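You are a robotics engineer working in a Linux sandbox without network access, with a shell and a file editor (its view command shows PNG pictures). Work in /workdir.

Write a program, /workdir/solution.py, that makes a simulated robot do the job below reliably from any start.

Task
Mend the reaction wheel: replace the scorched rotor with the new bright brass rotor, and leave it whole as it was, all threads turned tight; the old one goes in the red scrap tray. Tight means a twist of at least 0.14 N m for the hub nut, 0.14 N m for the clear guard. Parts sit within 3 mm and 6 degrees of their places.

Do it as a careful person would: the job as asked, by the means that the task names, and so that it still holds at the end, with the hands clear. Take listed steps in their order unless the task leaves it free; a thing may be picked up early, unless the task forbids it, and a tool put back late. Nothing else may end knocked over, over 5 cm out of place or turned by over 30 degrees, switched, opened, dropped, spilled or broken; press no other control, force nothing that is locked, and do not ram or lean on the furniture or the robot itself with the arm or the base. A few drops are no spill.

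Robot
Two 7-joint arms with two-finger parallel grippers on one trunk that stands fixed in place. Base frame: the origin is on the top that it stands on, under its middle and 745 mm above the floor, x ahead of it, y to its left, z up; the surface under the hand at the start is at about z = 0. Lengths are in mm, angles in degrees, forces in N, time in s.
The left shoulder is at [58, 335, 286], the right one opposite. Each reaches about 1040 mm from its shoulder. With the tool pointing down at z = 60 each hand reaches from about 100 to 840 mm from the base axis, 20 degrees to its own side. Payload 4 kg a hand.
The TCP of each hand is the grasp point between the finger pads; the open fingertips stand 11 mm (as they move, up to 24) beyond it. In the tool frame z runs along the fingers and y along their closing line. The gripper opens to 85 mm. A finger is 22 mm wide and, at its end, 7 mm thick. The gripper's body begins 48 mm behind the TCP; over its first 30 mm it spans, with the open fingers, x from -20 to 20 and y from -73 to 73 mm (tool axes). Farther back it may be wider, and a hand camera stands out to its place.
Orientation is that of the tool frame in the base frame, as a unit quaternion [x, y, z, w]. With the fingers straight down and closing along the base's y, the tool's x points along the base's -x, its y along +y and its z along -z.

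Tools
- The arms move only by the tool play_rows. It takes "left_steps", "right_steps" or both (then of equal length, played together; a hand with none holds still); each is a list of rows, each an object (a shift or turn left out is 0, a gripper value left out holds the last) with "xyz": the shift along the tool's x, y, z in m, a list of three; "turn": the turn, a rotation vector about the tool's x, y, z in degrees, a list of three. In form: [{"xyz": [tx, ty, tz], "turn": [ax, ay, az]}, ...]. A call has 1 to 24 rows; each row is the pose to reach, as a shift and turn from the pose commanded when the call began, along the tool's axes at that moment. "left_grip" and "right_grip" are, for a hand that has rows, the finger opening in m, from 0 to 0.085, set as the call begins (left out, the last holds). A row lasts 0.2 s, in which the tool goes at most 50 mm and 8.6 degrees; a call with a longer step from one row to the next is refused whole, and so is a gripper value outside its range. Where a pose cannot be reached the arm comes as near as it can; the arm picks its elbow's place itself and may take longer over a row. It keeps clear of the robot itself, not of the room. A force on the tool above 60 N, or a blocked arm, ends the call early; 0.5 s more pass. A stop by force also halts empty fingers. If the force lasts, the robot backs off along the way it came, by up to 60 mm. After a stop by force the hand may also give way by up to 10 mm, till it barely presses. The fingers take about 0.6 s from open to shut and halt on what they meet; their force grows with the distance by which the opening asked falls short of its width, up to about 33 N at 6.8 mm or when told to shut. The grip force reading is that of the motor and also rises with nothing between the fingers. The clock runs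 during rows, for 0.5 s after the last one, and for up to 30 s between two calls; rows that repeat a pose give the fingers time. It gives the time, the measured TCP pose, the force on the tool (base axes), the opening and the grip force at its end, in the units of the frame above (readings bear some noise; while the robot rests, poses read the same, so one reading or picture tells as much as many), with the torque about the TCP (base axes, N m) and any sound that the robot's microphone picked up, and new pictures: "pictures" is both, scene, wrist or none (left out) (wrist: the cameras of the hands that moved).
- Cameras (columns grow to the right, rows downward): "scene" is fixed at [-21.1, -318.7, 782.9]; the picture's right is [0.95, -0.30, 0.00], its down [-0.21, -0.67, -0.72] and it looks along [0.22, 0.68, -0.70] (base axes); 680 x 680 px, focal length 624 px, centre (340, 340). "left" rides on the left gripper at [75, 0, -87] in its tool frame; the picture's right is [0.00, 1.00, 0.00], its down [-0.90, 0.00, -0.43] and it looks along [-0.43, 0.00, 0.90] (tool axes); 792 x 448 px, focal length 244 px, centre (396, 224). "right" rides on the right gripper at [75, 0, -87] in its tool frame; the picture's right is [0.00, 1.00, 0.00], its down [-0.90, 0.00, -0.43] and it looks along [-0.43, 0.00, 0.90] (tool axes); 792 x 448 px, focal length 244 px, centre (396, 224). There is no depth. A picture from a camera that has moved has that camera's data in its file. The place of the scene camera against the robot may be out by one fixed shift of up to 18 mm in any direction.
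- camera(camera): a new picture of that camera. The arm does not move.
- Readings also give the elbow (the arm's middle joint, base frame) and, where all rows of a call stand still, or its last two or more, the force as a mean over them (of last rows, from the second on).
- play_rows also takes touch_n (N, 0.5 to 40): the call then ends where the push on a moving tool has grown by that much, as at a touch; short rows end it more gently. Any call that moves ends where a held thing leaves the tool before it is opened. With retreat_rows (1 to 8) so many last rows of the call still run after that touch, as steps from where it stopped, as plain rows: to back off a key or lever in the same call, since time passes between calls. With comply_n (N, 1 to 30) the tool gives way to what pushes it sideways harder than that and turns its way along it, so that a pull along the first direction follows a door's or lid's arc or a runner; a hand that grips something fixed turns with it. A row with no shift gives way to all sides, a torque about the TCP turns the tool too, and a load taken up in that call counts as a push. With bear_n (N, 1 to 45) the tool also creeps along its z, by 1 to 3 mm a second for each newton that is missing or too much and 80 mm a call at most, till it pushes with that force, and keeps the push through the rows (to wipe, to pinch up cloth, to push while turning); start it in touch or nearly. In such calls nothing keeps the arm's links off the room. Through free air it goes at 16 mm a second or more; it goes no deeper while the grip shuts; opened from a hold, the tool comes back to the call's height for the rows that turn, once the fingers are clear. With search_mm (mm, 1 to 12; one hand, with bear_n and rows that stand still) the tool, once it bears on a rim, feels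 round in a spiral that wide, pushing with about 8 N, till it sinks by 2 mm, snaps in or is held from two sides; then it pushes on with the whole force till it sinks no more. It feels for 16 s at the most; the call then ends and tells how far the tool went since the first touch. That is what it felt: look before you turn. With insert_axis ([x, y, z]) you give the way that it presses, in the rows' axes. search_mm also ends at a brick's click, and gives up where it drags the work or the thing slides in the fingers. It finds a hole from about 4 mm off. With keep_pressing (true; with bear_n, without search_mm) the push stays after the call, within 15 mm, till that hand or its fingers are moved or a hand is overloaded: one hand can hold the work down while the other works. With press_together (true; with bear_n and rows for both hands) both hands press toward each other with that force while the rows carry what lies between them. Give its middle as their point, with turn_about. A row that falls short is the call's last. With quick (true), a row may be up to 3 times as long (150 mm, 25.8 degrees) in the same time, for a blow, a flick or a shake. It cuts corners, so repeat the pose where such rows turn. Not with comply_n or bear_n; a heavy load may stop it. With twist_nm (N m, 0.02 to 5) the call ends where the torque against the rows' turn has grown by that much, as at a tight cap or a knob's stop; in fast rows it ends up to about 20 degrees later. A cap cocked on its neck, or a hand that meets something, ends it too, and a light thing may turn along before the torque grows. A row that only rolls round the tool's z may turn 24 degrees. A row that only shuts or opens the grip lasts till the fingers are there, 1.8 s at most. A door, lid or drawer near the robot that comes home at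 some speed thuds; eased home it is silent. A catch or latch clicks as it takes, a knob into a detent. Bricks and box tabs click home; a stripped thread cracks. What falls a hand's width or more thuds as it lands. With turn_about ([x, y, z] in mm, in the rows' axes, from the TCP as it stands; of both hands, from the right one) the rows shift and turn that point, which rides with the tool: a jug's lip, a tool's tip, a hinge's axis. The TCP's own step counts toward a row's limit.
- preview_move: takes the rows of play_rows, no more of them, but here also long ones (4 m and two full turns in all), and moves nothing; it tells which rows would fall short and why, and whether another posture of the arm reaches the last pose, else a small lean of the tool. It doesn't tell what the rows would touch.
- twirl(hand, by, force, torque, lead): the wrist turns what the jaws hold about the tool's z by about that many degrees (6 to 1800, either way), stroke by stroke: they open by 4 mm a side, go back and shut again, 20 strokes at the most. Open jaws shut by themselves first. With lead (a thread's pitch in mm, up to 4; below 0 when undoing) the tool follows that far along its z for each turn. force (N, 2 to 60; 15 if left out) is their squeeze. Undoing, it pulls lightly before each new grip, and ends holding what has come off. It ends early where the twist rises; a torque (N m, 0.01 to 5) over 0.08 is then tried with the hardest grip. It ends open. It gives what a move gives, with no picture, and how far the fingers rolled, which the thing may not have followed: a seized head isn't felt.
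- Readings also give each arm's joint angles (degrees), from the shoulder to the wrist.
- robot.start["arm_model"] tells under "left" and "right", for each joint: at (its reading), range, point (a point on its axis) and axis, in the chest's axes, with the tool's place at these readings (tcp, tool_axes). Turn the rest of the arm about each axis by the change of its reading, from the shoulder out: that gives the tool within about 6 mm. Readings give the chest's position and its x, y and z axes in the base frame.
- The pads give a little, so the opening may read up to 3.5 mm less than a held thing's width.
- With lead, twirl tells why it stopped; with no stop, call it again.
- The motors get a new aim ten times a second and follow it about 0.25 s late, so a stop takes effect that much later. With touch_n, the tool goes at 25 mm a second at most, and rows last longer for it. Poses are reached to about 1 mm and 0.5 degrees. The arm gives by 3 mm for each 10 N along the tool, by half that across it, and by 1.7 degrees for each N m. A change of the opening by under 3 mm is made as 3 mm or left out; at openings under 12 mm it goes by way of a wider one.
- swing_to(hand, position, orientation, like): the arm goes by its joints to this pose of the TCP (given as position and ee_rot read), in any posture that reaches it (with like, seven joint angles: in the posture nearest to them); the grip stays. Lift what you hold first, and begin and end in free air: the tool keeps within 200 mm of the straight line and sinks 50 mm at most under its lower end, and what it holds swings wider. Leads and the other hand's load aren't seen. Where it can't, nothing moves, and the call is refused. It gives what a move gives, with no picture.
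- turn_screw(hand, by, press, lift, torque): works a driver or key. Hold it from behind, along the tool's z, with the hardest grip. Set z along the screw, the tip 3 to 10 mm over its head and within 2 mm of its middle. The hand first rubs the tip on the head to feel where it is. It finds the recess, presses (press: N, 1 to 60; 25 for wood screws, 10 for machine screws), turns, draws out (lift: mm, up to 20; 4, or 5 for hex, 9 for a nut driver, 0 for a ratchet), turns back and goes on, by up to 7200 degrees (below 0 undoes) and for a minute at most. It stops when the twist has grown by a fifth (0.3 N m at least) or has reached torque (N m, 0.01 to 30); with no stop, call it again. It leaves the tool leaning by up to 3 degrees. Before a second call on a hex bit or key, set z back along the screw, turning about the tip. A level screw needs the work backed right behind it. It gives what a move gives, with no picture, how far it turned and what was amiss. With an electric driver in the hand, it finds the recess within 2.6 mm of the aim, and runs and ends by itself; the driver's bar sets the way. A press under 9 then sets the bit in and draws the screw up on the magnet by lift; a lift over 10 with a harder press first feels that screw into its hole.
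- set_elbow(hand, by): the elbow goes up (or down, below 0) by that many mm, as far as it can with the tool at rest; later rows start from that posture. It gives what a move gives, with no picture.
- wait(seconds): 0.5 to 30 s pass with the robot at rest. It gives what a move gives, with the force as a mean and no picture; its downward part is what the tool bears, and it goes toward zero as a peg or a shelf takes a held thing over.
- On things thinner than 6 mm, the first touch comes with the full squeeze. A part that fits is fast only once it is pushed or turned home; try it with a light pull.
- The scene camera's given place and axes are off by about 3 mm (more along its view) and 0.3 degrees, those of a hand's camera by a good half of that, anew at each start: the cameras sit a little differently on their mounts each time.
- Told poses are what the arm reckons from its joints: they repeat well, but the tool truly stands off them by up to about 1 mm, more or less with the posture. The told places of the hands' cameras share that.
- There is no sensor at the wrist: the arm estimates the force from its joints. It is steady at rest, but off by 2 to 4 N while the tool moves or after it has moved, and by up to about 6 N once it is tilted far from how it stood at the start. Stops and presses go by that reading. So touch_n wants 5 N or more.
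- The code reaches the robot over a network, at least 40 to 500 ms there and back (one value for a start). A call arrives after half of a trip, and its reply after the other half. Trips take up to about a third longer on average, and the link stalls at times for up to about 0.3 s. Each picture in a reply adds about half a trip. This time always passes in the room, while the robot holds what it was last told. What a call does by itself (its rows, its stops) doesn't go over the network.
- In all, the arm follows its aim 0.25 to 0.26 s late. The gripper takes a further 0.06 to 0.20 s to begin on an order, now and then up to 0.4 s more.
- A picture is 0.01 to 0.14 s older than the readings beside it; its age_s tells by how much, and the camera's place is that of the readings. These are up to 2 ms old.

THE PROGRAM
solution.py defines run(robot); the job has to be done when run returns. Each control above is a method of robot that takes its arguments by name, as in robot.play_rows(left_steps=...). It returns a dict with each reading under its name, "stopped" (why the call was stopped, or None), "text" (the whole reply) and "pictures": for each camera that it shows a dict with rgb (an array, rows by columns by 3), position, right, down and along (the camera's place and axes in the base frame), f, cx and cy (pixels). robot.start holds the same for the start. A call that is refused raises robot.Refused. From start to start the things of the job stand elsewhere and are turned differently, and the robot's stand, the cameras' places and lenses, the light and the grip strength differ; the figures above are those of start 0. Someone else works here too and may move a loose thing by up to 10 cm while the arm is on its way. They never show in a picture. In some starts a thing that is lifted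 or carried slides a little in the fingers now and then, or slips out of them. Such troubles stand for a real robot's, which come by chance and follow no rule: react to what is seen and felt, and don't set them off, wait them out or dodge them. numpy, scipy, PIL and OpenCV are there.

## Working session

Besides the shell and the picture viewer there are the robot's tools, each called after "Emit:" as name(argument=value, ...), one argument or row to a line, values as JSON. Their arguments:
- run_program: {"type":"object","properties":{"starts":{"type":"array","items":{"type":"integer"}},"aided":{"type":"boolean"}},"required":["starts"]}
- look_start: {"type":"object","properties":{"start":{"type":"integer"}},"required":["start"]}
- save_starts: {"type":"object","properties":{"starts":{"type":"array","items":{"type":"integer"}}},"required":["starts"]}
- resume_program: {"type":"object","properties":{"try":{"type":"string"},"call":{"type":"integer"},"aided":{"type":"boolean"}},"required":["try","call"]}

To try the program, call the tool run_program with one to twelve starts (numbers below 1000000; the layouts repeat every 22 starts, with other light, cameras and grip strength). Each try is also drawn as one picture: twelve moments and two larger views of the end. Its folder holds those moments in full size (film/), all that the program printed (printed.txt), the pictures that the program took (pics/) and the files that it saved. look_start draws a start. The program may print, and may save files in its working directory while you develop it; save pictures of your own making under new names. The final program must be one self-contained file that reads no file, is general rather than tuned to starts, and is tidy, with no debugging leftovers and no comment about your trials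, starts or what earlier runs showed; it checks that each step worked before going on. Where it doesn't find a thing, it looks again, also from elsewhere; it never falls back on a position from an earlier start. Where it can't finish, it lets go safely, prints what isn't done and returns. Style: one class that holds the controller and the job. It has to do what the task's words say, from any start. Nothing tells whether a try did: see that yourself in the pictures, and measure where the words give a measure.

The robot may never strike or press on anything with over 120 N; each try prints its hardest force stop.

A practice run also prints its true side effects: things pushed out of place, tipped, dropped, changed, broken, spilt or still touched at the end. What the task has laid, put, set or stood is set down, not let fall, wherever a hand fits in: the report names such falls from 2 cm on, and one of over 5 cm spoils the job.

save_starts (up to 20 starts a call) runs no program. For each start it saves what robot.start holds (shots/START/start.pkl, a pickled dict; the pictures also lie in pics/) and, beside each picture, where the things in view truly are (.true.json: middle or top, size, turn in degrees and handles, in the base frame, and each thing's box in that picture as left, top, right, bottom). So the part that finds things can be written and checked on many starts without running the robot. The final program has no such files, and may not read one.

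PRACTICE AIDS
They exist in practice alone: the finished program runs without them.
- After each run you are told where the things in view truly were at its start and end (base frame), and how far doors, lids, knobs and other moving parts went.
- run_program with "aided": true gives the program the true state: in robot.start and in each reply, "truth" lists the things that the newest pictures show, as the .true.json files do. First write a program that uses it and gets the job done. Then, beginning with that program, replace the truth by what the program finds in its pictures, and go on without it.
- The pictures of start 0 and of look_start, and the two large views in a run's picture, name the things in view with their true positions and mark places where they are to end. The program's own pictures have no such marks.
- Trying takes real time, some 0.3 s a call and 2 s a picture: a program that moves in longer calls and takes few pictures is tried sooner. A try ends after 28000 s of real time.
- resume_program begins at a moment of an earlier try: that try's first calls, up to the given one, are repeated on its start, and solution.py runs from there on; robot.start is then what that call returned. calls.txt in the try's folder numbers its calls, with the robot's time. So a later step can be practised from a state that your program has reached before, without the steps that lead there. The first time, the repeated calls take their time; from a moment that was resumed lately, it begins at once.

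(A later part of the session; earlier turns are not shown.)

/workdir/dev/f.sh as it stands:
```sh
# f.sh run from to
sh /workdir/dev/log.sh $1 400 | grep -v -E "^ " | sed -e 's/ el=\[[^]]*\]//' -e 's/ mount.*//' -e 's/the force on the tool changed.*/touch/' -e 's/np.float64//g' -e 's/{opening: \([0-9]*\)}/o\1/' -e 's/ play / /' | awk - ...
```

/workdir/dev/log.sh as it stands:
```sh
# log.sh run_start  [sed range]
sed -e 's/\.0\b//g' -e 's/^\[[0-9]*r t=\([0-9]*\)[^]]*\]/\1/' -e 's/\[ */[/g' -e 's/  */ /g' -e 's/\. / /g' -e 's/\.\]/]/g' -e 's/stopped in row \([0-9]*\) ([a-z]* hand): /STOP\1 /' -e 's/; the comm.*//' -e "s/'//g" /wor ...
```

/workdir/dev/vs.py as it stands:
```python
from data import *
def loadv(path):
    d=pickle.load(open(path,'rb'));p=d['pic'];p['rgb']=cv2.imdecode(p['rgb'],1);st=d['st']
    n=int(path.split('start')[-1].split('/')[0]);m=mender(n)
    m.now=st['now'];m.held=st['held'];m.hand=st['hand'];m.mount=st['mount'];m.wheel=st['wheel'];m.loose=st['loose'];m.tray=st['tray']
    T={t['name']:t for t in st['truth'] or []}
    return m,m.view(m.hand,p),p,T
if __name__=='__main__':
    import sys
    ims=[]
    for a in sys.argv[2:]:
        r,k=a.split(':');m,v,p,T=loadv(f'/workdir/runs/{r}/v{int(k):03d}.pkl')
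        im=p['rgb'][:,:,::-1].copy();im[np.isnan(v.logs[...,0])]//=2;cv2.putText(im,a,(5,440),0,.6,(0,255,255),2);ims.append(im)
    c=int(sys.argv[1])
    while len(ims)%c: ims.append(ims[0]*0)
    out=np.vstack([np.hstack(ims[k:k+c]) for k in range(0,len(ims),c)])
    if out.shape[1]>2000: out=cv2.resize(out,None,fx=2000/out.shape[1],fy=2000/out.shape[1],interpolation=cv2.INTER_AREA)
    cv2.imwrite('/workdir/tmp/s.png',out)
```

```bash
cd /workdir; sh dev/f.sh 017_start17 845 925 150 | grep -v -E " o37| 13 l|^[0-9]+ 1 l" | cut -c1-120;  echo; sh dev/f.sh 017_start17 1075 1135 150 | grep -v -E " o48| 13 l|^[0-9]+ 1 l"| cut -c1-120
```

```text
851 2 o0 l p=[237.2 155 87.9] h=36 F=[-1.3 0.7 -0.6] Tz=-0.05 w=23.9 
852 2 l p=[237.2 155 87.9] h=36 F=[-2.9 1.9 11 ] Tz=-0.05 w=23.9 
857 18 {twist_nm: 0.35} l p=[237.4 155.3 87.3] h=-113 F=[-3.2 0.2 9.1] Tz=-0.17 w=23.9 
857 < roll (None, (-150))
862 snap 58 wheel [238, 155, 34] y-117 | brass rotor [238, 155, 38] y152 | disc [238, 155, 52] y-108 | nut [238, 155, 68
862 wheel [237.3 155 63.3]
864 2 o0 l p=[237.6 155.1 87.9] h=36 F=[-1.5 1.8 -0.8] Tz=-0.06 w=22 
865 2 l p=[237.6 155.1 87.8] h=36 F=[-2.6 2.8 10 ] Tz=-0.07 w=22 
869 18 {twist_nm: 0.35} l p=[237.4 154.9 87.2] h=-113 F=[-2.8 0.9 9.9] Tz=-0.17 w=22 
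869 < roll (None, (-150))
878 2 o0 l p=[237.7 154.9 87 ] h=36 F=[-0.4 -0.7 1.6] Tz=-0.18 w=23.6 
879 2 l p=[237.7 154.9 86.9] h=36 F=[-2 0.3 13.3] Tz=-0.2 w=23.6 
883 18 {twist_nm: 0.35} l p=[237.6 155 86.1] h=-113 F=[-0.8 2.6 9.1] Tz=0.02 w=23.6 
883 < roll (None, (-150))
890 2 o0 l p=[237.3 154.8 87.2] h=36 F=[-0.7 0.1 0.9] Tz=-0.24 w=23.9 
891 2 l p=[237.4 154.8 87.2] h=36 F=[-2.2 1.1 11.5] Tz=-0.24 w=23.9 
897 18 {twist_nm: 0.35} l p=[238 155.1 86.3] h=-113 F=[-0.3 2.1 8.9] Tz=-0.05 w=23.6 
897 < roll (None, (-150))
902 snap 59 wheel [238, 155, 34] y-117 | brass rotor [238, 155, 38] y152 | disc [238, 155, 52] y-108 | nut [238, 155, 66
902 wheel [237.7 154.9 63.4]
905 2 o0 l p=[237.6 154.8 86.1] h=36 F=[-2.5 0.3 0 ] Tz=-0.14 w=22.3 
906 2 l p=[237.6 154.7 86 ] h=36 F=[-4.1 1.1 11.7] Tz=-0.14 w=22.3 
910 18 {twist_nm: 0.35} l p=[237.8 155.1 85.4] h=-114 F=[-3 0.1 10 ] Tz=0 w=22.3 
910 < roll (None, (-150))
917 2 o0 l p=[237.6 154.7 86.2] h=36 F=[-1.8 1.1 3.4] Tz=-0.1 w=23.6 
918 2 l p=[237.7 154.7 86.2] h=36 F=[-3.1 2.5 14.3] Tz=-0.13 w=23.6 

1078 18 {twist_nm: 0.35} l p=[238.5 153.3 108.5] h=-114 F=[-3.1 0.4 11.4] Tz=-0.03 w=33.5 
1078 < roll (None, (-150))
1086 2 o0 l p=[239 153.7 108.1] h=36 F=[-2.1 1.9 -0.3] Tz=-0.11 w=33.5 
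1087 2 l p=[239 153.7 108.1] h=36 F=[-3.6 2.9 10.1] Tz=-0.13 w=33.5 
1095 33 {twist_nm: 0.35} l p=[238.3 152.9 107.1] h=-114 F=[-4 -1.8 8.6] Tz=-0.07 w=33.5 
1095 < roll (None, (-150))
1100 snap 65 wheel [239, 153, 34] y-124 | brass rotor [238, 153, 38] y144 | disc [239, 154, 52] y-116 | nut [239, 153, 6
1100 wheel [238.5 153.7 55.7]
1104 2 o0 l p=[239 153.2 107.3] h=36 F=[-1.4 1.2 -0.2] Tz=-0.09 w=34.1 
1105 2 l p=[239 153.2 107.3] h=36 F=[-3 2.2 10.4] Tz=-0.05 w=34.1 
1108 33 {twist_nm: 0.35} l p=[239.5 153.2 107.1] h=5 F=[-2.9 -0.9 1.5] Tz=-0.2 w=34.1 STOP9 the torque grew by the amoun
1108 < roll (STOP9 the torque grew by the amount asked
1108 > is_tight guard
1111 6 l p=[238.8 153.5 107.2] h=-39 F=[0.3 -0.5 -1 ] Tz=-0.06 w=48 
1113 2 o0 l p=[238.6 153.6 107.1] h=-38 F=[-1.1 0.2 0.1] Tz=-0.12 w=34.1 
1114 2 l p=[238.6 153.6 107.1] h=-38 F=[-2.4 1.5 9.1] Tz=-0.12 w=34.1 
1116 27 {twist_nm: 0.35} l p=[238.6 153.6 107.1] h=-40 F=[-1.5 1.1 0.1] Tz=-0.1 w=34.1 STOP4 the torque grew by the amou
1116 < roll (STOP4 the torque grew by the amount asked
1116 < is_tight .
1119 6 l p=[238.4 153.5 142.1] h=-40 F=[-0.6 -0.6 -0.7] Tz=-0.09 w=47.7 
1124 19 l p=[59.6 639.6 400.1] h=90 F=[-1.2 0.5 -2 ] Tz=-0.04 w=47.7 
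1129 ## end
```

```bash
cd /workdir; sh dev/f.sh 017_start17 440 715 400 | grep -v -E "^[0-9]+ 1 [lr]|> hover" | sed -e 's/ F=.*w=/ w=/' -e 's/\(snap [0-9]*\).*\(disc [^|]*\)|.*/\1 \2/' | cut -c1-110 | grep -v -E "^[0-9]+ [0-9]+ (o[0-9]+ )?[lr] p" | head -120
```

```text
441 > see_part scorched rotor [360.6 -145.2 0 ] .
441 snap 24 disc [313, 13, 6] y-128 
441 < outline (array([361.6, -146 , 0 ]), (0.9))
441 < see_part [361.6 -146 0 ]
441 < sight_part .
441 > take scorched rotor [361.6 -146 0 ] 31.6 0
447 9 {touch_n: 8} r p=[361.8 -145.6 22.2] h=32 w=70.1 
452 < fetch True
452 > sight_tray ([68.1 132.3 25.6],39,0)
459 snap 25 disc [313, 13, 6] y-128 
459 < sight_tray .
459 > set_down [69.1 133.5 4 ] 38.9 0 8
466 10 {touch_n: 6} r p=[69.2 133.9 25.5] h=39 w=53.9 STOP10 touch
466 < lower 5.9
469 < set_down True
469 > sight_part scorched rotor ([68.1 132.3 25.6],39,0)
471 > see_part scorched rotor [69.1 133.8 4 ] .
471 snap 26 disc [313, 13, 6] y-128 
471 < outline (array([62.3, 133.2, 4 ]), (0.2))
471 > seek scorched rotor
474 > see_part scorched rotor [69.1 133.8 4 ] .
474 snap 27 disc [313, 13, 6] y-128 
474 < outline (array([87 , -9.1, 0 ]), (0))
474 < outline (array([56.5, 132.8, 4 ]), (0.3))
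474 < outline (array([239.1, 149.5, 30 ]), (0))
478 > see_part scorched rotor [69.1 133.8 4 ] .
478 snap 28 disc [313, 13, 6] y-128 
478 < outline (array([83.2, -12.1, 0 ]), (0))
478 < outline (array([4 , -9.3, 0 ]), (0.2))
478 < outline (array([56.4, 132.3, 4 ]), (0.2))
478 < outline (array([239.9, 152.5, 30 ]), 0)
483 > see_part scorched rotor [69.1 133.8 4 ] .
483 snap 29 disc [313, 13, 6] y-128 
483 < outline (array([90.7, -12.9, 0 ]), (0.3))
483 < outline (array([59.8, 135.1, 4 ]), (0.2))
483 < outline (array([239.9, 152.5, 30 ]), 0)
488 snap 30 disc [313, 13, 6] y-128 
492 snap 31 disc [313, 13, 6] y-128 
496 snap 32 disc [313, 13, 6] y-128 
502 > see_part scorched rotor [240 152] .
502 snap 33 disc [313, 13, 6] y-128 
502 < outline (array([240 , 151.7, 30 ]), (0))
507 > see_part scorched rotor [240 152] .
507 snap 34 disc [313, 13, 6] y-128 
507 < outline (array([240.4, 152.4, 30 ]), (0))
512 > see_part scorched rotor [240 152] .
512 snap 35 disc [313, 13, 6] y-128 
512 < outline (array([239.9, 152.5, 30 ]), (0))
516 > see_part scorched rotor [92 -20] .
516 snap 36 disc [313, 13, 6] y-128 
516 < outline (array([33.7, 34.2, 0 ]), (0.3))
516 < outline (array([103.4, 96.5, 4 ]), (0))
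516 < outline (array([234.1, 158.3, 30 ]), (0.4))
519 > see_part scorched rotor [92 -20] .
519 snap 37 disc [313, 13, 6] y-128 
519 < outline (array([-7.9, 44.2, 0 ]), (0.4))
519 < outline (array([100.4, 96.1, 4 ]), (0.2))
519 < outline (array([181.6, 119.7, 12 ]), (0))
519 < outline (array([239.3, 153 , 30 ]), (0.3))
525 > see_part scorched rotor [92 -20] .
525 snap 38 disc [313, 13, 6] y-128 
525 < outline (array([213.1, -77.3, 0 ]), (0.3))
525 < outline (array([101.5, 98.4, 4 ]), (0.2))
525 < outline (array([243.4, 150 , 30 ]), (0.2))
536 > see_part scorched rotor [-536 496] .
536 snap 39 disc [313, 13, 6] y-128 
536 < outline (array([239.9, 152.5, 30 ]), 0)
540 > see_part scorched rotor [-536 496] .
540 snap 40 disc [313, 13, 6] y-128 
540 < outline (array([239.9, 152.5, 30 ]), 0)
545 > see_part scorched rotor [-536 496] .
545 snap 41 disc [313, 13, 6] y-128 
545 < outline (array([239.9, 152.5, 30 ]), 0)
555 > see_part scorched rotor [76 132] .
555 snap 42 disc [313, 13, 6] y-128 
555 < outline (array([55.5, 129.7, 4 ]), (0))
555 < outline (array([177.1, 133.2, 12 ]), (0.3))
555 < outline (array([241.6, 155 , 30 ]), (0.3))
559 > see_part scorched rotor [76 132] .
559 snap 43 disc [313, 13, 6] y-128 
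559 < outline (array([80 , -14.3, 0 ]), (0.4))
559 < outline (array([-2.5, -7.8, 0 ]), (0.2))
559 < outline (array([57.3, 132.9, 4 ]), (0.3))
559 < outline (array([239.9, 152.5, 30 ]), 0)
565 > see_part scorched rotor [76 132] .
565 snap 44 disc [313, 13, 6] y-128 
565 < outline (array([56.1, 135.7, 4 ]), (0.2))
565 < outline (array([245.1, 156.9, 30 ]), (0.4))
565 > recover .
566 > fetch brass rotor left
566 > sight_part brass rotor ([96.7 -20.4 24.2],-185,20)
569 > see_part brass rotor [92 -20 0] .
569 snap 45 disc [313, 13, 6] y-128 
569 < outline (array([92.7, -19.7, 0 ]), (1))
569 < see_part [92.7 -19.7 0 ]
569 < sight_part .
569 > take brass rotor [92.7 -19.7 0 ] -184.8 20
575 9 {touch_n: 8} l p=[97.8 -20.1 24.1] h=175 w=70.4 
579 > park (left, 0)
586 snap 46 disc [313, 13, 6] y-128 
586 > set_down [136.4 -146 0 ] -60.9 20
594 10 {touch_n: 6} l p=[133.8 -141.4 24.1] h=-61 w=55.5 STOP9 touch
594 < lower 5.9
597 < set_down True
597 > sight_part brass rotor ([136.3 -146 21.6],-81,0)
599 > see_part brass rotor [136.3 -146 0 ] .
599 snap 47 disc [313, 13, 6] y-128 
599 < outline (array([136.1, -146.1, 0 ]), (1))
599 < see_part [136.1 -146.1 0 ]
599 < sight_part .
599 > take brass rotor [136.1 -146.1 0 ] -80.9 0
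605 9 {touch_n: 8} l p=[135.7 -145.8 21.3] h=-81 w=70.4 
609 < fetch True
609 > slide_on brass rotor
614 snap 48 disc [313, 13, 6] y-128 
614 wheel [240.4 152.2 64.7]
623 23 {touch_n: 6} l p=[240.1 151.9 51.9] h=-39 w=53.9 STOP23 touch
623 < lower 5.3
626 > fetch disc left
626 > sight_part disc ([312.3 13.6 27.9],-51,0)
```

```bash
cd /workdir; sh dev/f.sh 017_start17 626 680 400 | grep -v -E "> hover" | sed -e 's/\(snap [0-9]*\).*\(disc [^|]*\)|.*/\1 \2/' | cut -c1-110 | head -40; sh dev/f.sh 017_start17 917 960 | grep -v -E " o37| 13 l|^[0-9]+ 1 l" | cut -c1-110; sh dev/f.sh 017_start2 560 640 400 | grep -E "see_part|outline|take|snap|o0" | sed -e 's/\(snap [0-9]*\).*\(scorched [^|]*\)|.*/\1 \2/' | cut -c1-110 | head -30; cd dev; python3 vs.py 2 017_start17:26 017_start17:27 017_start17:49 017_start17:50
```

```text
626 6 l p=[240.1 152.1 85.9] h=-39 F=[-2.8 -0.6 -1.3] Tz=-0.17 w=70.7 
626 > fetch disc left
626 > sight_part disc ([312.3 13.6 27.9],-51,0)
628 3 o85 l p=[266.3 71.7 87 ] h=-51 F=[-1.7 0.8 0 ] Tz=-0.03 w=85.2 
628 > see_part disc [312.3 13.6 0 ] .
628 snap 49 disc [313, 13, 6] y-128 
628 < outline (array([311.9, 13.5, 0 ]), (0.8))
628 < outline (array([430.4, 125.4, 0 ]), (0.3))
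628 < see_part [311.9 13.5 0 ]
628 < sight_part .
628 > take disc [311.9 13.5 0 ] -51.4 0
630 2 o36 l p=[312.4 14.9 59.8] h=-51 F=[-2.2 1.1 -1.7] Tz=-0.02 w=36.3 
631 1 l p=[312.2 13.4 45.1] h=-51 F=[-2 0.9 -0.3] Tz=-0.03 w=36.3 
633 7 {touch_n: 8} l p=[312.1 13.4 28.2] h=-51 F=[-2.5 -0.3 0.9] Tz=-0.04 w=36.3 
634 1 l p=[312.2 13.3 28.4] h=-51 F=[-2.5 -0.2 1.2] Tz=-0.05 w=36.3 
636 2 o0 l p=[312.2 13.2 28.4] h=-51 F=[-2.4 -0.2 1.2] Tz=-0.03 w=0 
637 2 o36 l p=[312.2 13.2 28.4] h=-51 F=[-2.5 -0.3 1.1] Tz=-0.05 w=36 
637 > recover .
640 13 l p=[312.2 13.3 134.9] h=-51 F=[-3 0.1 -1.7] Tz=-0.17 w=36 
640 > fetch disc left
640 > sight_part disc ([311.9 13.5 27.9],-51,0)
642 2 o85 l p=[265.1 72 87.8] h=-51 F=[-1.5 1 0.5] Tz=-0.04 w=85.2 
642 > see_part disc [311.9 13.5 0 ] .
642 snap 50 disc [224, 0, 6] y-128 
642 < outline (array([222.5, -0.8, 0 ]), (0.6))
642 < outline (array([431 , 125.1, 0 ]), (0.3))
642 < see_part [222.5 -0.8 0 ]
642 < sight_part .
642 > sight_part disc ([222.5 -0.8 27.9],-54,0)
645 2 o85 l p=[177.6 60.1 88.2] h=-53 F=[-1.3 0.5 0.6] Tz=-0.04 w=85.2 
645 > see_part disc [222.5 -0.8 0 ] .
645 snap 51 disc [224, 0, 6] y-128 
645 < outline (array([222.9, -0.2, 0 ]), (0.8))
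645 < see_part [222.9 -0.2 0 ]
645 < sight_part .
645 > take disc [222.9 -0.2 0 ] -53.8 0
647 2 o36 l p=[223.1 -0.6 60.4] h=-54 F=[-1.6 0.6 -1.4] Tz=-0.12 w=36.3 
648 1 l p=[223.1 -0.8 44.6] h=-54 F=[-2.1 1 -0.2] Tz=-0.08 w=36.3 
649 1 l p=[223.1 -1.1 45 ] h=-54 F=[-2.1 0.9 -0.4] Tz=-0.09 w=36.3 
650 1 l p=[222 -0.2 45.1] h=-54 F=[-0.6 -0.4 0 ] Tz=-0.09 w=36.3 
917 2 o0 l p=[237.6 154.7 86.2] h=36 F=[-1.8 1.1 3.4] Tz=-0.1 w=23.6 
918 2 l p=[237.7 154.7 86.2] h=36 F=[-3.1 2.5 14.3] Tz=-0.13 w=23.6 
926 33 {twist_nm: 0.35} l p=[237.9 155.2 84.7] h=-113 F=[-0.9 1.7 8 ] Tz=0.02 w=22.3 
926 < roll (None, (-150))
934 2 o0 l p=[237.5 155.1 84.7] h=36 F=[-0.3 0.7 2.1] Tz=-0.03 w=23.6 
935 2 l p=[237.5 155 84.6] h=36 F=[-1.5 1.8 13.2] Tz=-0.03 w=23.6 
938 33 {twist_nm: 0.35} l p=[238.2 154.7 83.6] h=8 F=[-2.5 0.6 0.2] Tz=0.01 w=22.9 STOP8 the torque grew by th
938 < roll (STOP8 the torque grew by the amount asked
938 > is_tight nut
941 6 l p=[237.7 154.7 84.5] h=-39 F=[-2.7 -1.7 1.9] Tz=0.01 w=37.5 
943 2 o0 l p=[237.8 155.1 84.7] h=-38 F=[0.9 0.1 0.4] Tz=0.06 w=22.9 
944 2 l p=[237.8 155.1 84.7] h=-38 F=[-0.1 0.5 9.2] Tz=0.13 w=22.9 
953 27 {twist_nm: 0.35} l p=[238.2 154.7 83.2] h=-62 F=[-2.4 -0.1 3.4] Tz=0.08 w=23.9 
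953 < roll (None, (-24))
953 < is_tight False
957 10 l p=[237.6 155.2 84.9] h=36 F=[-1.1 0.1 -0.2] Tz=-0.11 w=36.9 
957 snap 60 wheel [238, 155, 34] y-124 | brass rotor [238, 155, 38] y144 | disc [238, 155, 52] y-116 | nut [23
957 wheel [238.1 154.8 55.5]
960 2 o0 l p=[238.3 154.2 85.1] h=36 F=[-2.3 0.3 1.6] Tz=-0.27 w=23.9 
578 > see_part scorched rotor [215.9 115.4 0 ] .
578 snap 28 wheel [51, -180, 34] y93 | brass rotor [170, -223, 8] y-48 | disc [-56, -253, 6] y178 | nut [216, 
578 < outline (array([218.3, 118.4, 0 ]), (0.9))
578 < see_part [218.3 118.4 0 ]
578 > take scorched rotor [218.3 118.4 0 ] 70.7 -10
587 2 o0 r p=[219.6 120.6 23.4] h=71 F=[-0.2 -0.1 0.8] Tz=0.32 w=55.7 
598 snap 29 wheel [51, -180, 34] y93 | brass rotor [170, -223, 8] y-48 | disc [-56, -253, 6] y178 | nut [216, 
611 > see_part scorched rotor [207.9 -475.8 4 ] .
611 snap 30 wheel [51, -180, 34] y93 | brass rotor [170, -223, 8] y-48 | disc [-56, -253, 6] y178 | nut [216, 
611 < outline (array([200.3, -429.3, 4 ]), (0.2))
613 > see_part scorched rotor [207.9 -475.8 4 ] .
613 snap 31 wheel [51, -180, 34] y93 | brass rotor [170, -223, 8] y-48 | disc [-56, -253, 6] y178 | nut [216, 
613 < outline (array([130.4, -355.6, 0 ]), (0.3))
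613 < outline (array([52.2, -177.4, 30 ]), (0.4))
617 > see_part scorched rotor [207.9 -475.8 4 ] .
617 snap 32 wheel [51, -180, 34] y93 | brass rotor [170, -223, 8] y-48 | disc [-56, -253, 6] y178 | nut [216, 
617 < outline (array([127.9, -355.2, 0 ]), (0.3))
617 < outline (array([226.8, -477.5, 4 ]), (0.3))
617 < outline (array([51.3, -180 , 30 ]), 0)
623 > see_part scorched rotor [207.9 -475.8 4 ] .
623 snap 33 wheel [51, -180, 34] y93 | brass rotor [170, -223, 8] y-48 | disc [-56, -253, 6] y178 | nut [216, 
623 < outline (array([124.5, -352.5, 0 ]), (0.2))
623 < outline (array([219.5, -483.7, 4 ]), (0))
623 < outline (array([50.8, -183 , 30 ]), (0.3))
629 snap 34 wheel [51, -180, 34] y93 | brass rotor [170, -223, 8] y-48 | disc [-56, -253, 6] y178 | nut [216, 
633 snap 35 wheel [51, -180, 34] y93 | brass rotor [170, -223, 8] y-48 | disc [-56, -253, 6] y178 | nut [216, 
637 snap 36 wheel [51, -180, 34] y93 | brass rotor [170, -223, 8] y-48 | disc [-56, -253, 6] y178 | nut [216, 
```

View /workdir/tmp/s.png

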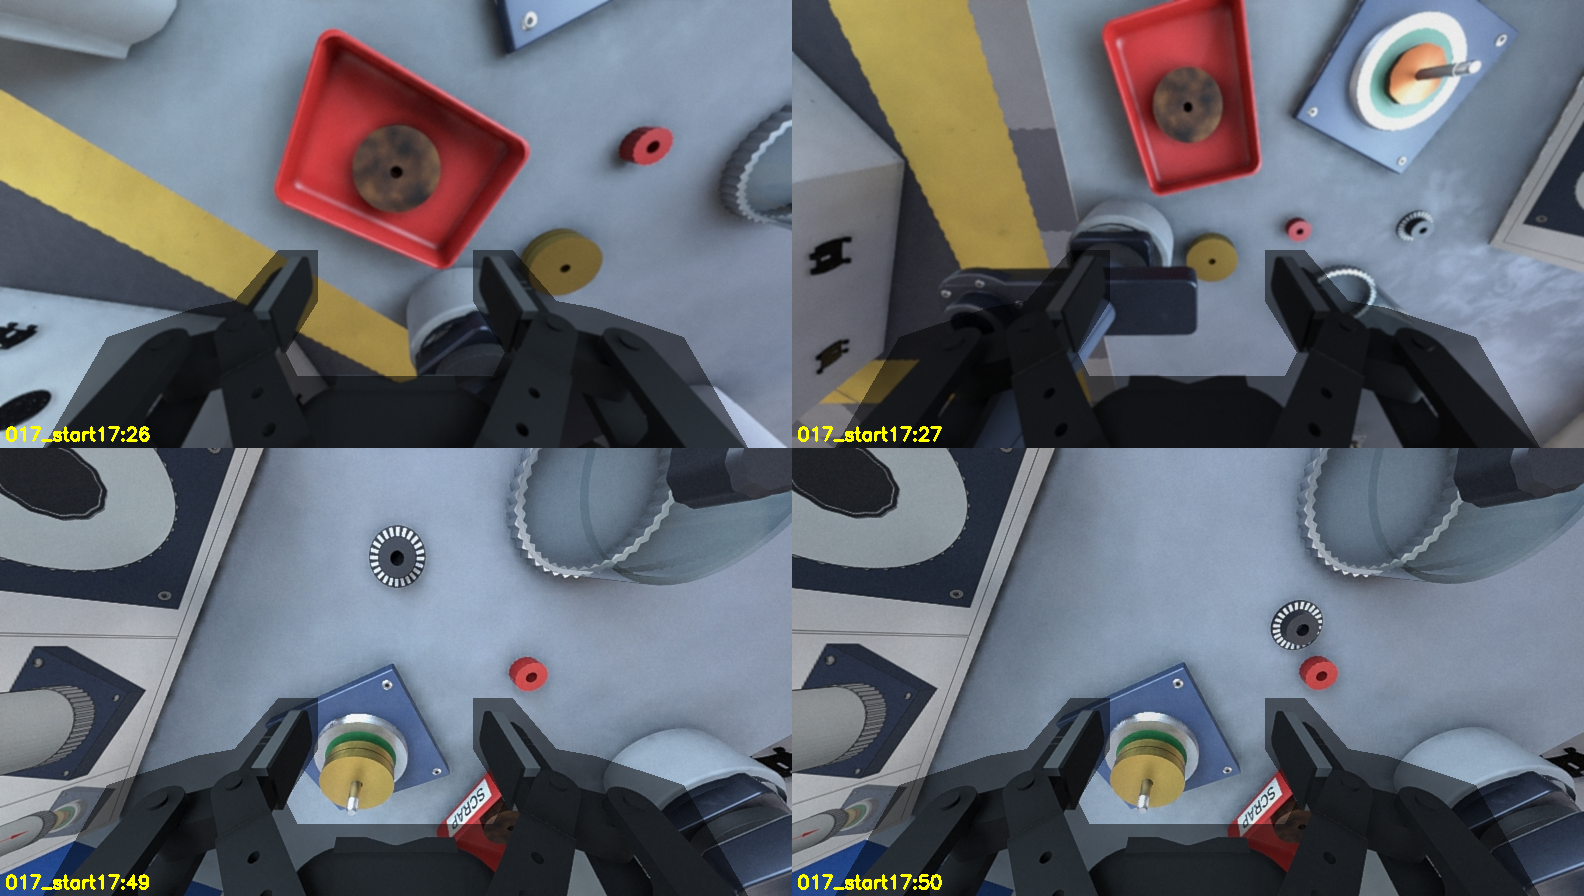

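```bash
cd /workdir; grep -il -E "crack" runs/017*/log.txt; grep -h -o -E "\['[^]]*\]$" runs/017*/log.txt | cut -c1-150 | sort | uniq -c | sort -rn | head; for s in 16 1; do sh dev/f.sh 017_start$s 0 2000 600 | grep -B5 -A4 DROP | sed -e 's/ F=.*w=/ w=/' -e 's/ight_elbow.*//' -e 's/\(snap [0-9]*\).*\(brass[^|]*\)|.*\(guard [^|]*\).*/\1 \2 \3/' | cut -c1-120; done
```

```text
    493 ['stops so far: 1, the hardest at 66 N']
     99 ['stops so far: 5, the hardest at 73 N']
     15 ['stops so far: 4, the hardest at 69 N']
      8 ['stops so far: 4, the hardest at 73 N']
      7 ['stops so far: 3, the hardest at 70 N']
      7 ['stops so far: 2, the hardest at 69 N']
      6 ['stops so far: 3, the hardest at 69 N']
      6 ['stops so far: 1, the hardest at 70 N']
      5 ['stops so far: 2, the hardest at 70 N']
      4 ['stops so far: 1, the hardest at 60 N']
651 2 o0 l p=[329.4 -144.7 21.8] h=-60 w=55.2 [stops so far: 1, the hardest at 66 N]
653 6 l p=[328.9 -144 46.9] h=-60 w=55.2 [stops so far: 1, the hardest at 66 N]
653 < fetch True
653 > slide_on brass rotor
653 > hover [413.7 255 55.3] ([413.6 255 109.6],12,0) (0, 30)
659 DROP l p=[253 195.5 149 ] h=-5 w=0 rn about the tools z of: [310, -140]
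659 > recover .
660 3 l p=[253.2 195.5 188.8] h=-5 w=0 [stops so far: 1, the hardest at 66 N]
660 > seek brass rotor
660 > hover [253 195.5 0 ] ([253 195.5 0 ],-35,0) (150, 220)
--
1102 2 o0 l p=[186.8 0.1 95 ] h=-69 w=33.6 [stops so far: 1, the hardest at 66 N]
1104 6 l p=[187.3 0 119.9] h=-69 w=33.6 [stops so far: 1, the hardest at 66 N]
1104 < fetch True
1104 > start_thread guard
1104 > hover [410.9 253.5 55.3] ([410.9 253.1 182.7],87,0) (0, 30)
1107 DROP l p=[206.3 58.9 222.9] h=-62 w=0 ow a turn about the tools z of: [260, -170]
1107 > recover .
1108 3 l p=[206.5 58.6 262.6] h=-62 w=0 [stops so far: 1, the hardest at 66 N]
1108 > seek guard
1108 > hover [206.3 58.9 0 ] ([206.3 58.9 0 ],-62,0) (150, 220)
351 18 l p=[253.5 185.9 90.9] h=43 w=22.4 
351 < roll (None, (150))
351 > comes_along
353 2 l p=[253.9 185.9 93.4] h=43 w=22.4 
353 < comes_along True
355 DROP l p=[254 186 114.7] h=43 w=0 r
355 > recover .
357 3 l p=[253.9 186.3 153.6] h=43 w=0 
357 > seek nut
357 > hover [254 186 0] ([254 186 0],-37,0) (150, 220)
--
448 < set_down False
448 > hover [80.3 -129.5 0 ] ([80.3 -129.8 27.9],-87,0)
456 30 l p=[85 -103.5 98.2] h=-87 w=22.1 [stops so far: 5, the hardest at 73 N]
456 snap 29 brass rotor [29, 200, 8] y84  guard [93, 58, 43] y-81 
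456 > hover [96.3 -97.5 0 ] ([96.3 -97.8 27.9],-95,0)
459 DROP l p=[109.8 -72.9 98.9] h=-93 w=24.4 eft joints allow a turn about the tools z of: [230, -230]
459 > recover .
461 3 l p=[108.3 -69.9 135.5] h=-93 w=22.1 [stops so far: 5, the hardest at 73 N]
461 > seek disc
461 > hover [109.8 -72.9 0 ] ([109.8 -72.9 0 ],-83,0) (150, 220)
```

View /workdir/runs/017_start16/film.png

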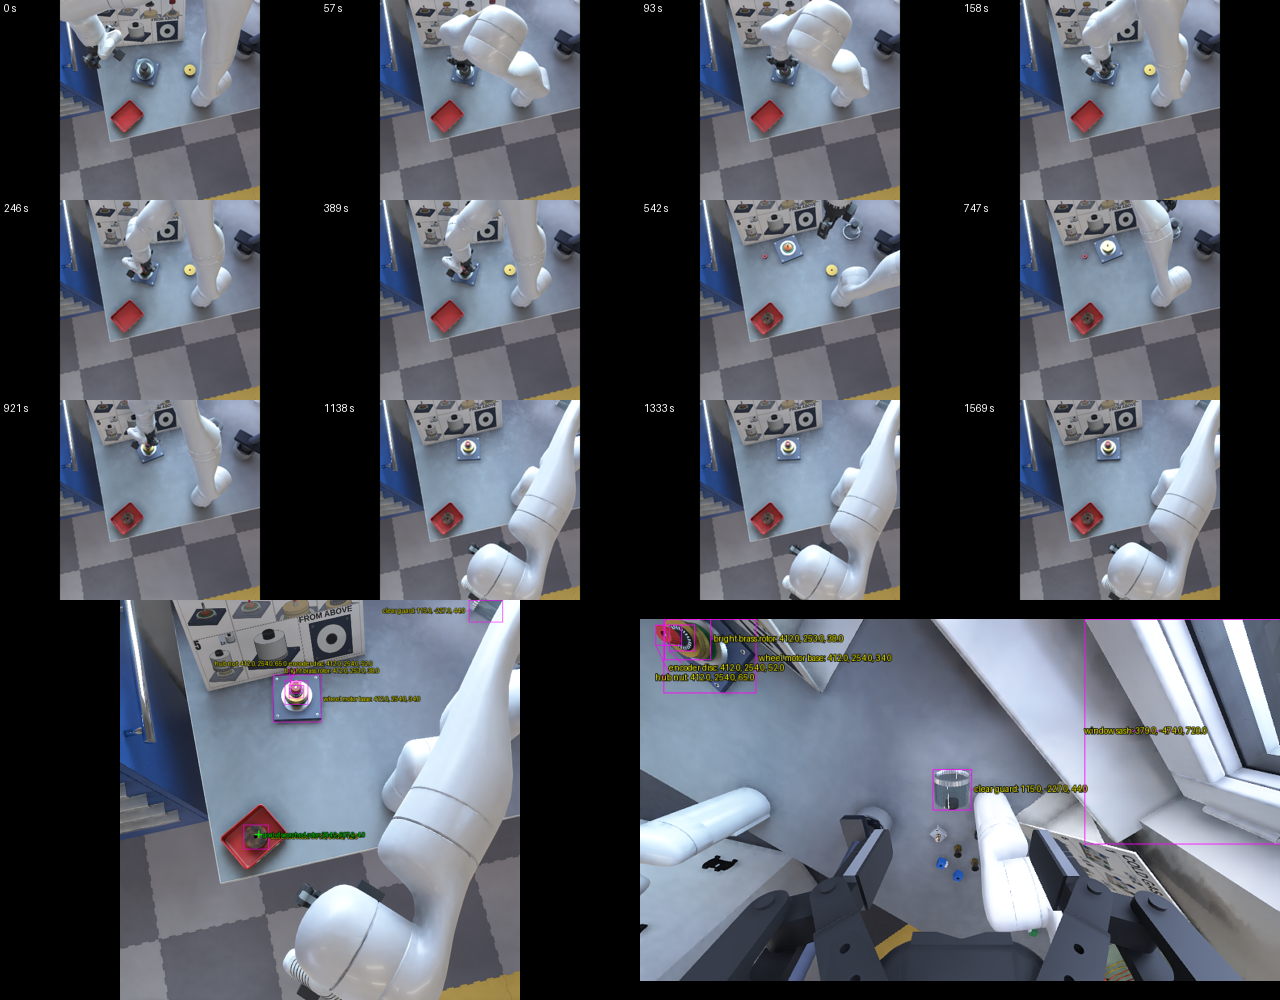

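```bash
cd /workdir
sh dev/f.sh 017_start16 660 850 600 | grep -v -E "> hover|< outline" | sed -e 's/ F=.*w=/ w=/' -e 's/\[stops.*//' -e 's/\(snap [0-9]*\).*\(brass[^|]*\)|.*\(nut [^|]*\).*/\1 \2 \3/' | grep -v -E "^[0-9]+ [0-9]+ (o[0-9]+ )?[lr] p" | cut -c1-120 | head -70; sh dev/f.sh 017_start16 1000 1095 | grep -E "PROBE|STOP|is_tight" | cut -c1-100;  grep -h PROBED runs/017_start16/log.txt | tail -2
```

```text
660 > seek brass rotor
663 > see_part brass rotor [253 195.5 0 ] .
663 snap 54 wheel [413, 255, 34] y145 | brass rotor [232, 169, 8] y-118 | disc [299, -48, 6] y157 | guard [187, 0, 43] y
663 < see_part [232.2 169.1 0 ]
663 > fetch brass rotor left
668 > sight_part brass rotor ([232.2 169.1 21.6],71,0)
672 > see_part brass rotor [232.2 169.1 0 ] .
672 snap 55 wheel [413, 255, 34] y145 | brass rotor [232, 169, 8] y-118 | disc [299, -48, 6] y157 | guard [187, 0, 43] y
672 < see_part [232.8 170.9 0 ]
672 < sight_part .
672 > take brass rotor [232.8 170.9 0 ] 71 0
677 9 {touch_n: 8} r p=[233.3 170.5 21.5] h=71 w=70.4 
681 > park (left, 0)
689 snap 56 wheel [413, 255, 34] y145 | brass rotor [268, -187, 67] y-156 | disc [299, -48, 6] y157 | guard [187, 0, 43]
689 > set_down [331 -144 0] 34.5 0
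695 10 {touch_n: 6} r p=[331.5 -144 22.5] h=34 w=54.7 STOP10 touch
695 < lower 6.9
698 < set_down True
701 > sight_part brass rotor ([331.4 -144 21.6],-60,0)
709 > see_part brass rotor [331.4 -144 0 ] .
709 snap 57 wheel [413, 255, 34] y145 | brass rotor [330, -145, 8] y-157 | disc [299, -48, 6] y157 | guard [187, 0, 43] 
709 < see_part [330.4 -145.2 0 ]
709 < sight_part .
709 > take brass rotor [330.4 -145.2 0 ] -60.2 0
716 9 {touch_n: 8} l p=[330.7 -145.4 21.9] h=-60 w=70.4 
720 < fetch True
720 > slide_on brass rotor
728 snap 58 wheel [413, 255, 34] y145 | brass rotor [340, 240, 96] y-85 | disc [299, -48, 6] y157 | guard [187, 0, 43] y
728 wheel [413.2 254.9 55.4]
736 23 {touch_n: 6} l p=[413.8 255.2 52.8] h=11 w=54.7 STOP23 touch
736 < lower 6.2
740 > fetch disc left
740 > sight_part disc ([299.3 -47.9 27.9],-98,0)
747 > see_part disc [299.3 -47.9 0 ] .
747 snap 59 wheel [413, 255, 34] y145 | brass rotor [413, 255, 38] y-89 | disc [299, -48, 6] y157 | guard [187, 0, 43] y
747 < see_part [299.3 -47.2 0 ]
747 < sight_part .
747 > take disc [299.3 -47.2 0 ] -97.7 0
753 7 {touch_n: 8} l p=[298.7 -46.6 27.1] h=-98 w=35.6 
757 < fetch True
757 > slide_on disc
765 snap 60 wheel [413, 255, 34] y145 | brass rotor [413, 255, 38] y-89 | disc [340, 240, 94] y-95 | guard [187, 0, 43] 
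765 wheel [413.5 254.8 55.3]
771 17 {touch_n: 6} l p=[413.5 255.2 94.5] h=11 w=21.2 STOP9 touch
771 < lower 25.6
771 > feel_for_hole
774 2 {bear_n: 10, search_mm: 3} l p=[412.4 254.8 73.5] h=12 w=20.7 STOP2 it sank and bears again, or is held from two s
777 > fetch nut left
777 > sight_part nut ([491 352.1 25.4],-7,0)
780 > see_part nut [491 352.1 0 ] .
780 snap 61 brass rotor [414, 255, 38] y-89  nut [491, 353, 6] y58 
780 < see_part [490.8 352.8 0 ]
780 < sight_part .
780 > take nut [490.8 352.8 0 ] -7 0
786 8 {touch_n: 8} l p=[490.9 353.6 25.4] h=-7 w=37.3 
791 < fetch True
791 > start_thread nut
797 snap 62 brass rotor [414, 255, 38] y-89  nut [411, 218, 98] y154 
797 wheel [413.5 254.5 55.3]
802 8 {touch_n: 6} l p=[413.2 254.9 88.6] h=87 w=22.1 
802 > recover .
804 > park
809 snap 63 brass rotor [411, 255, 38] y-89  nut [416, 362, 72] y61 
809 > set_down [491 352 0] -7.1 0
815 10 {touch_n: 6} l p=[492.2 351.8 24 ] h=-7 w=22.1 STOP10 touch
815 < lower 4.6
818 < set_down True
818 > fetch nut left
818 > sight_part nut ([491.6 351.9 25.4],-7,0)
820 > see_part nut [491.6 351.9 0 ] .
1042 18 {twist_nm: 0.35} l p=[410.4 254.2 85.1] h=-21 F=[1.4 -0.8 0.8] Tz=0.15 w=22.1 STOP13 the tor
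1042 < roll (STOP13 the torque grew by the amount asked
1042 > is_tight nut
1056 < is_tight False
1080 33 {twist_nm: 0.35} l p=[411.7 253.6 84.3] h=19 F=[0.3 -1 -0.6] Tz=0.28 w=22.3 STOP16 the torqu
1080 < roll (STOP16 the torque grew by the amount asked
1080 > is_tight nut
1087 27 {twist_nm: 0.35} l p=[410.7 253.2 84 ] h=11 F=[0.4 -0.6 0.9] Tz=0.36 w=23.2 STOP4 the torque
1087 < roll (STOP4 the torque grew by the amount asked
1087 < is_tight .
[136r t=82.1] PROBED 2:-0.21 4:-0.04 6:0.07 8:0.00 10:0.04 12:-0.01 14:-0.04 16:-0.07 18:0.04 20:-0.06 22:0.00 24:-0.03 26:-0.04 28:0.09 30:0.07 32:0.09 34:0.06 36:0.03 38:0.18 40:0.03 w 33.6 release drop 0.0
[350r t=229.6] PROBED 2:-0.22 4:-0.12 6:0.02 8:0.04 10:0.02 12:-0.03 14:-0.15 16:-0.15 18:-0.29 20:-0.17 22:-0.14 24:-0.20 26:-0.22 28:-0.09 30:-0.09 32:-0.13 34:0.04 36:-0.04 38:0.02 40:0.12 w 22.3 release drop -0.06
```

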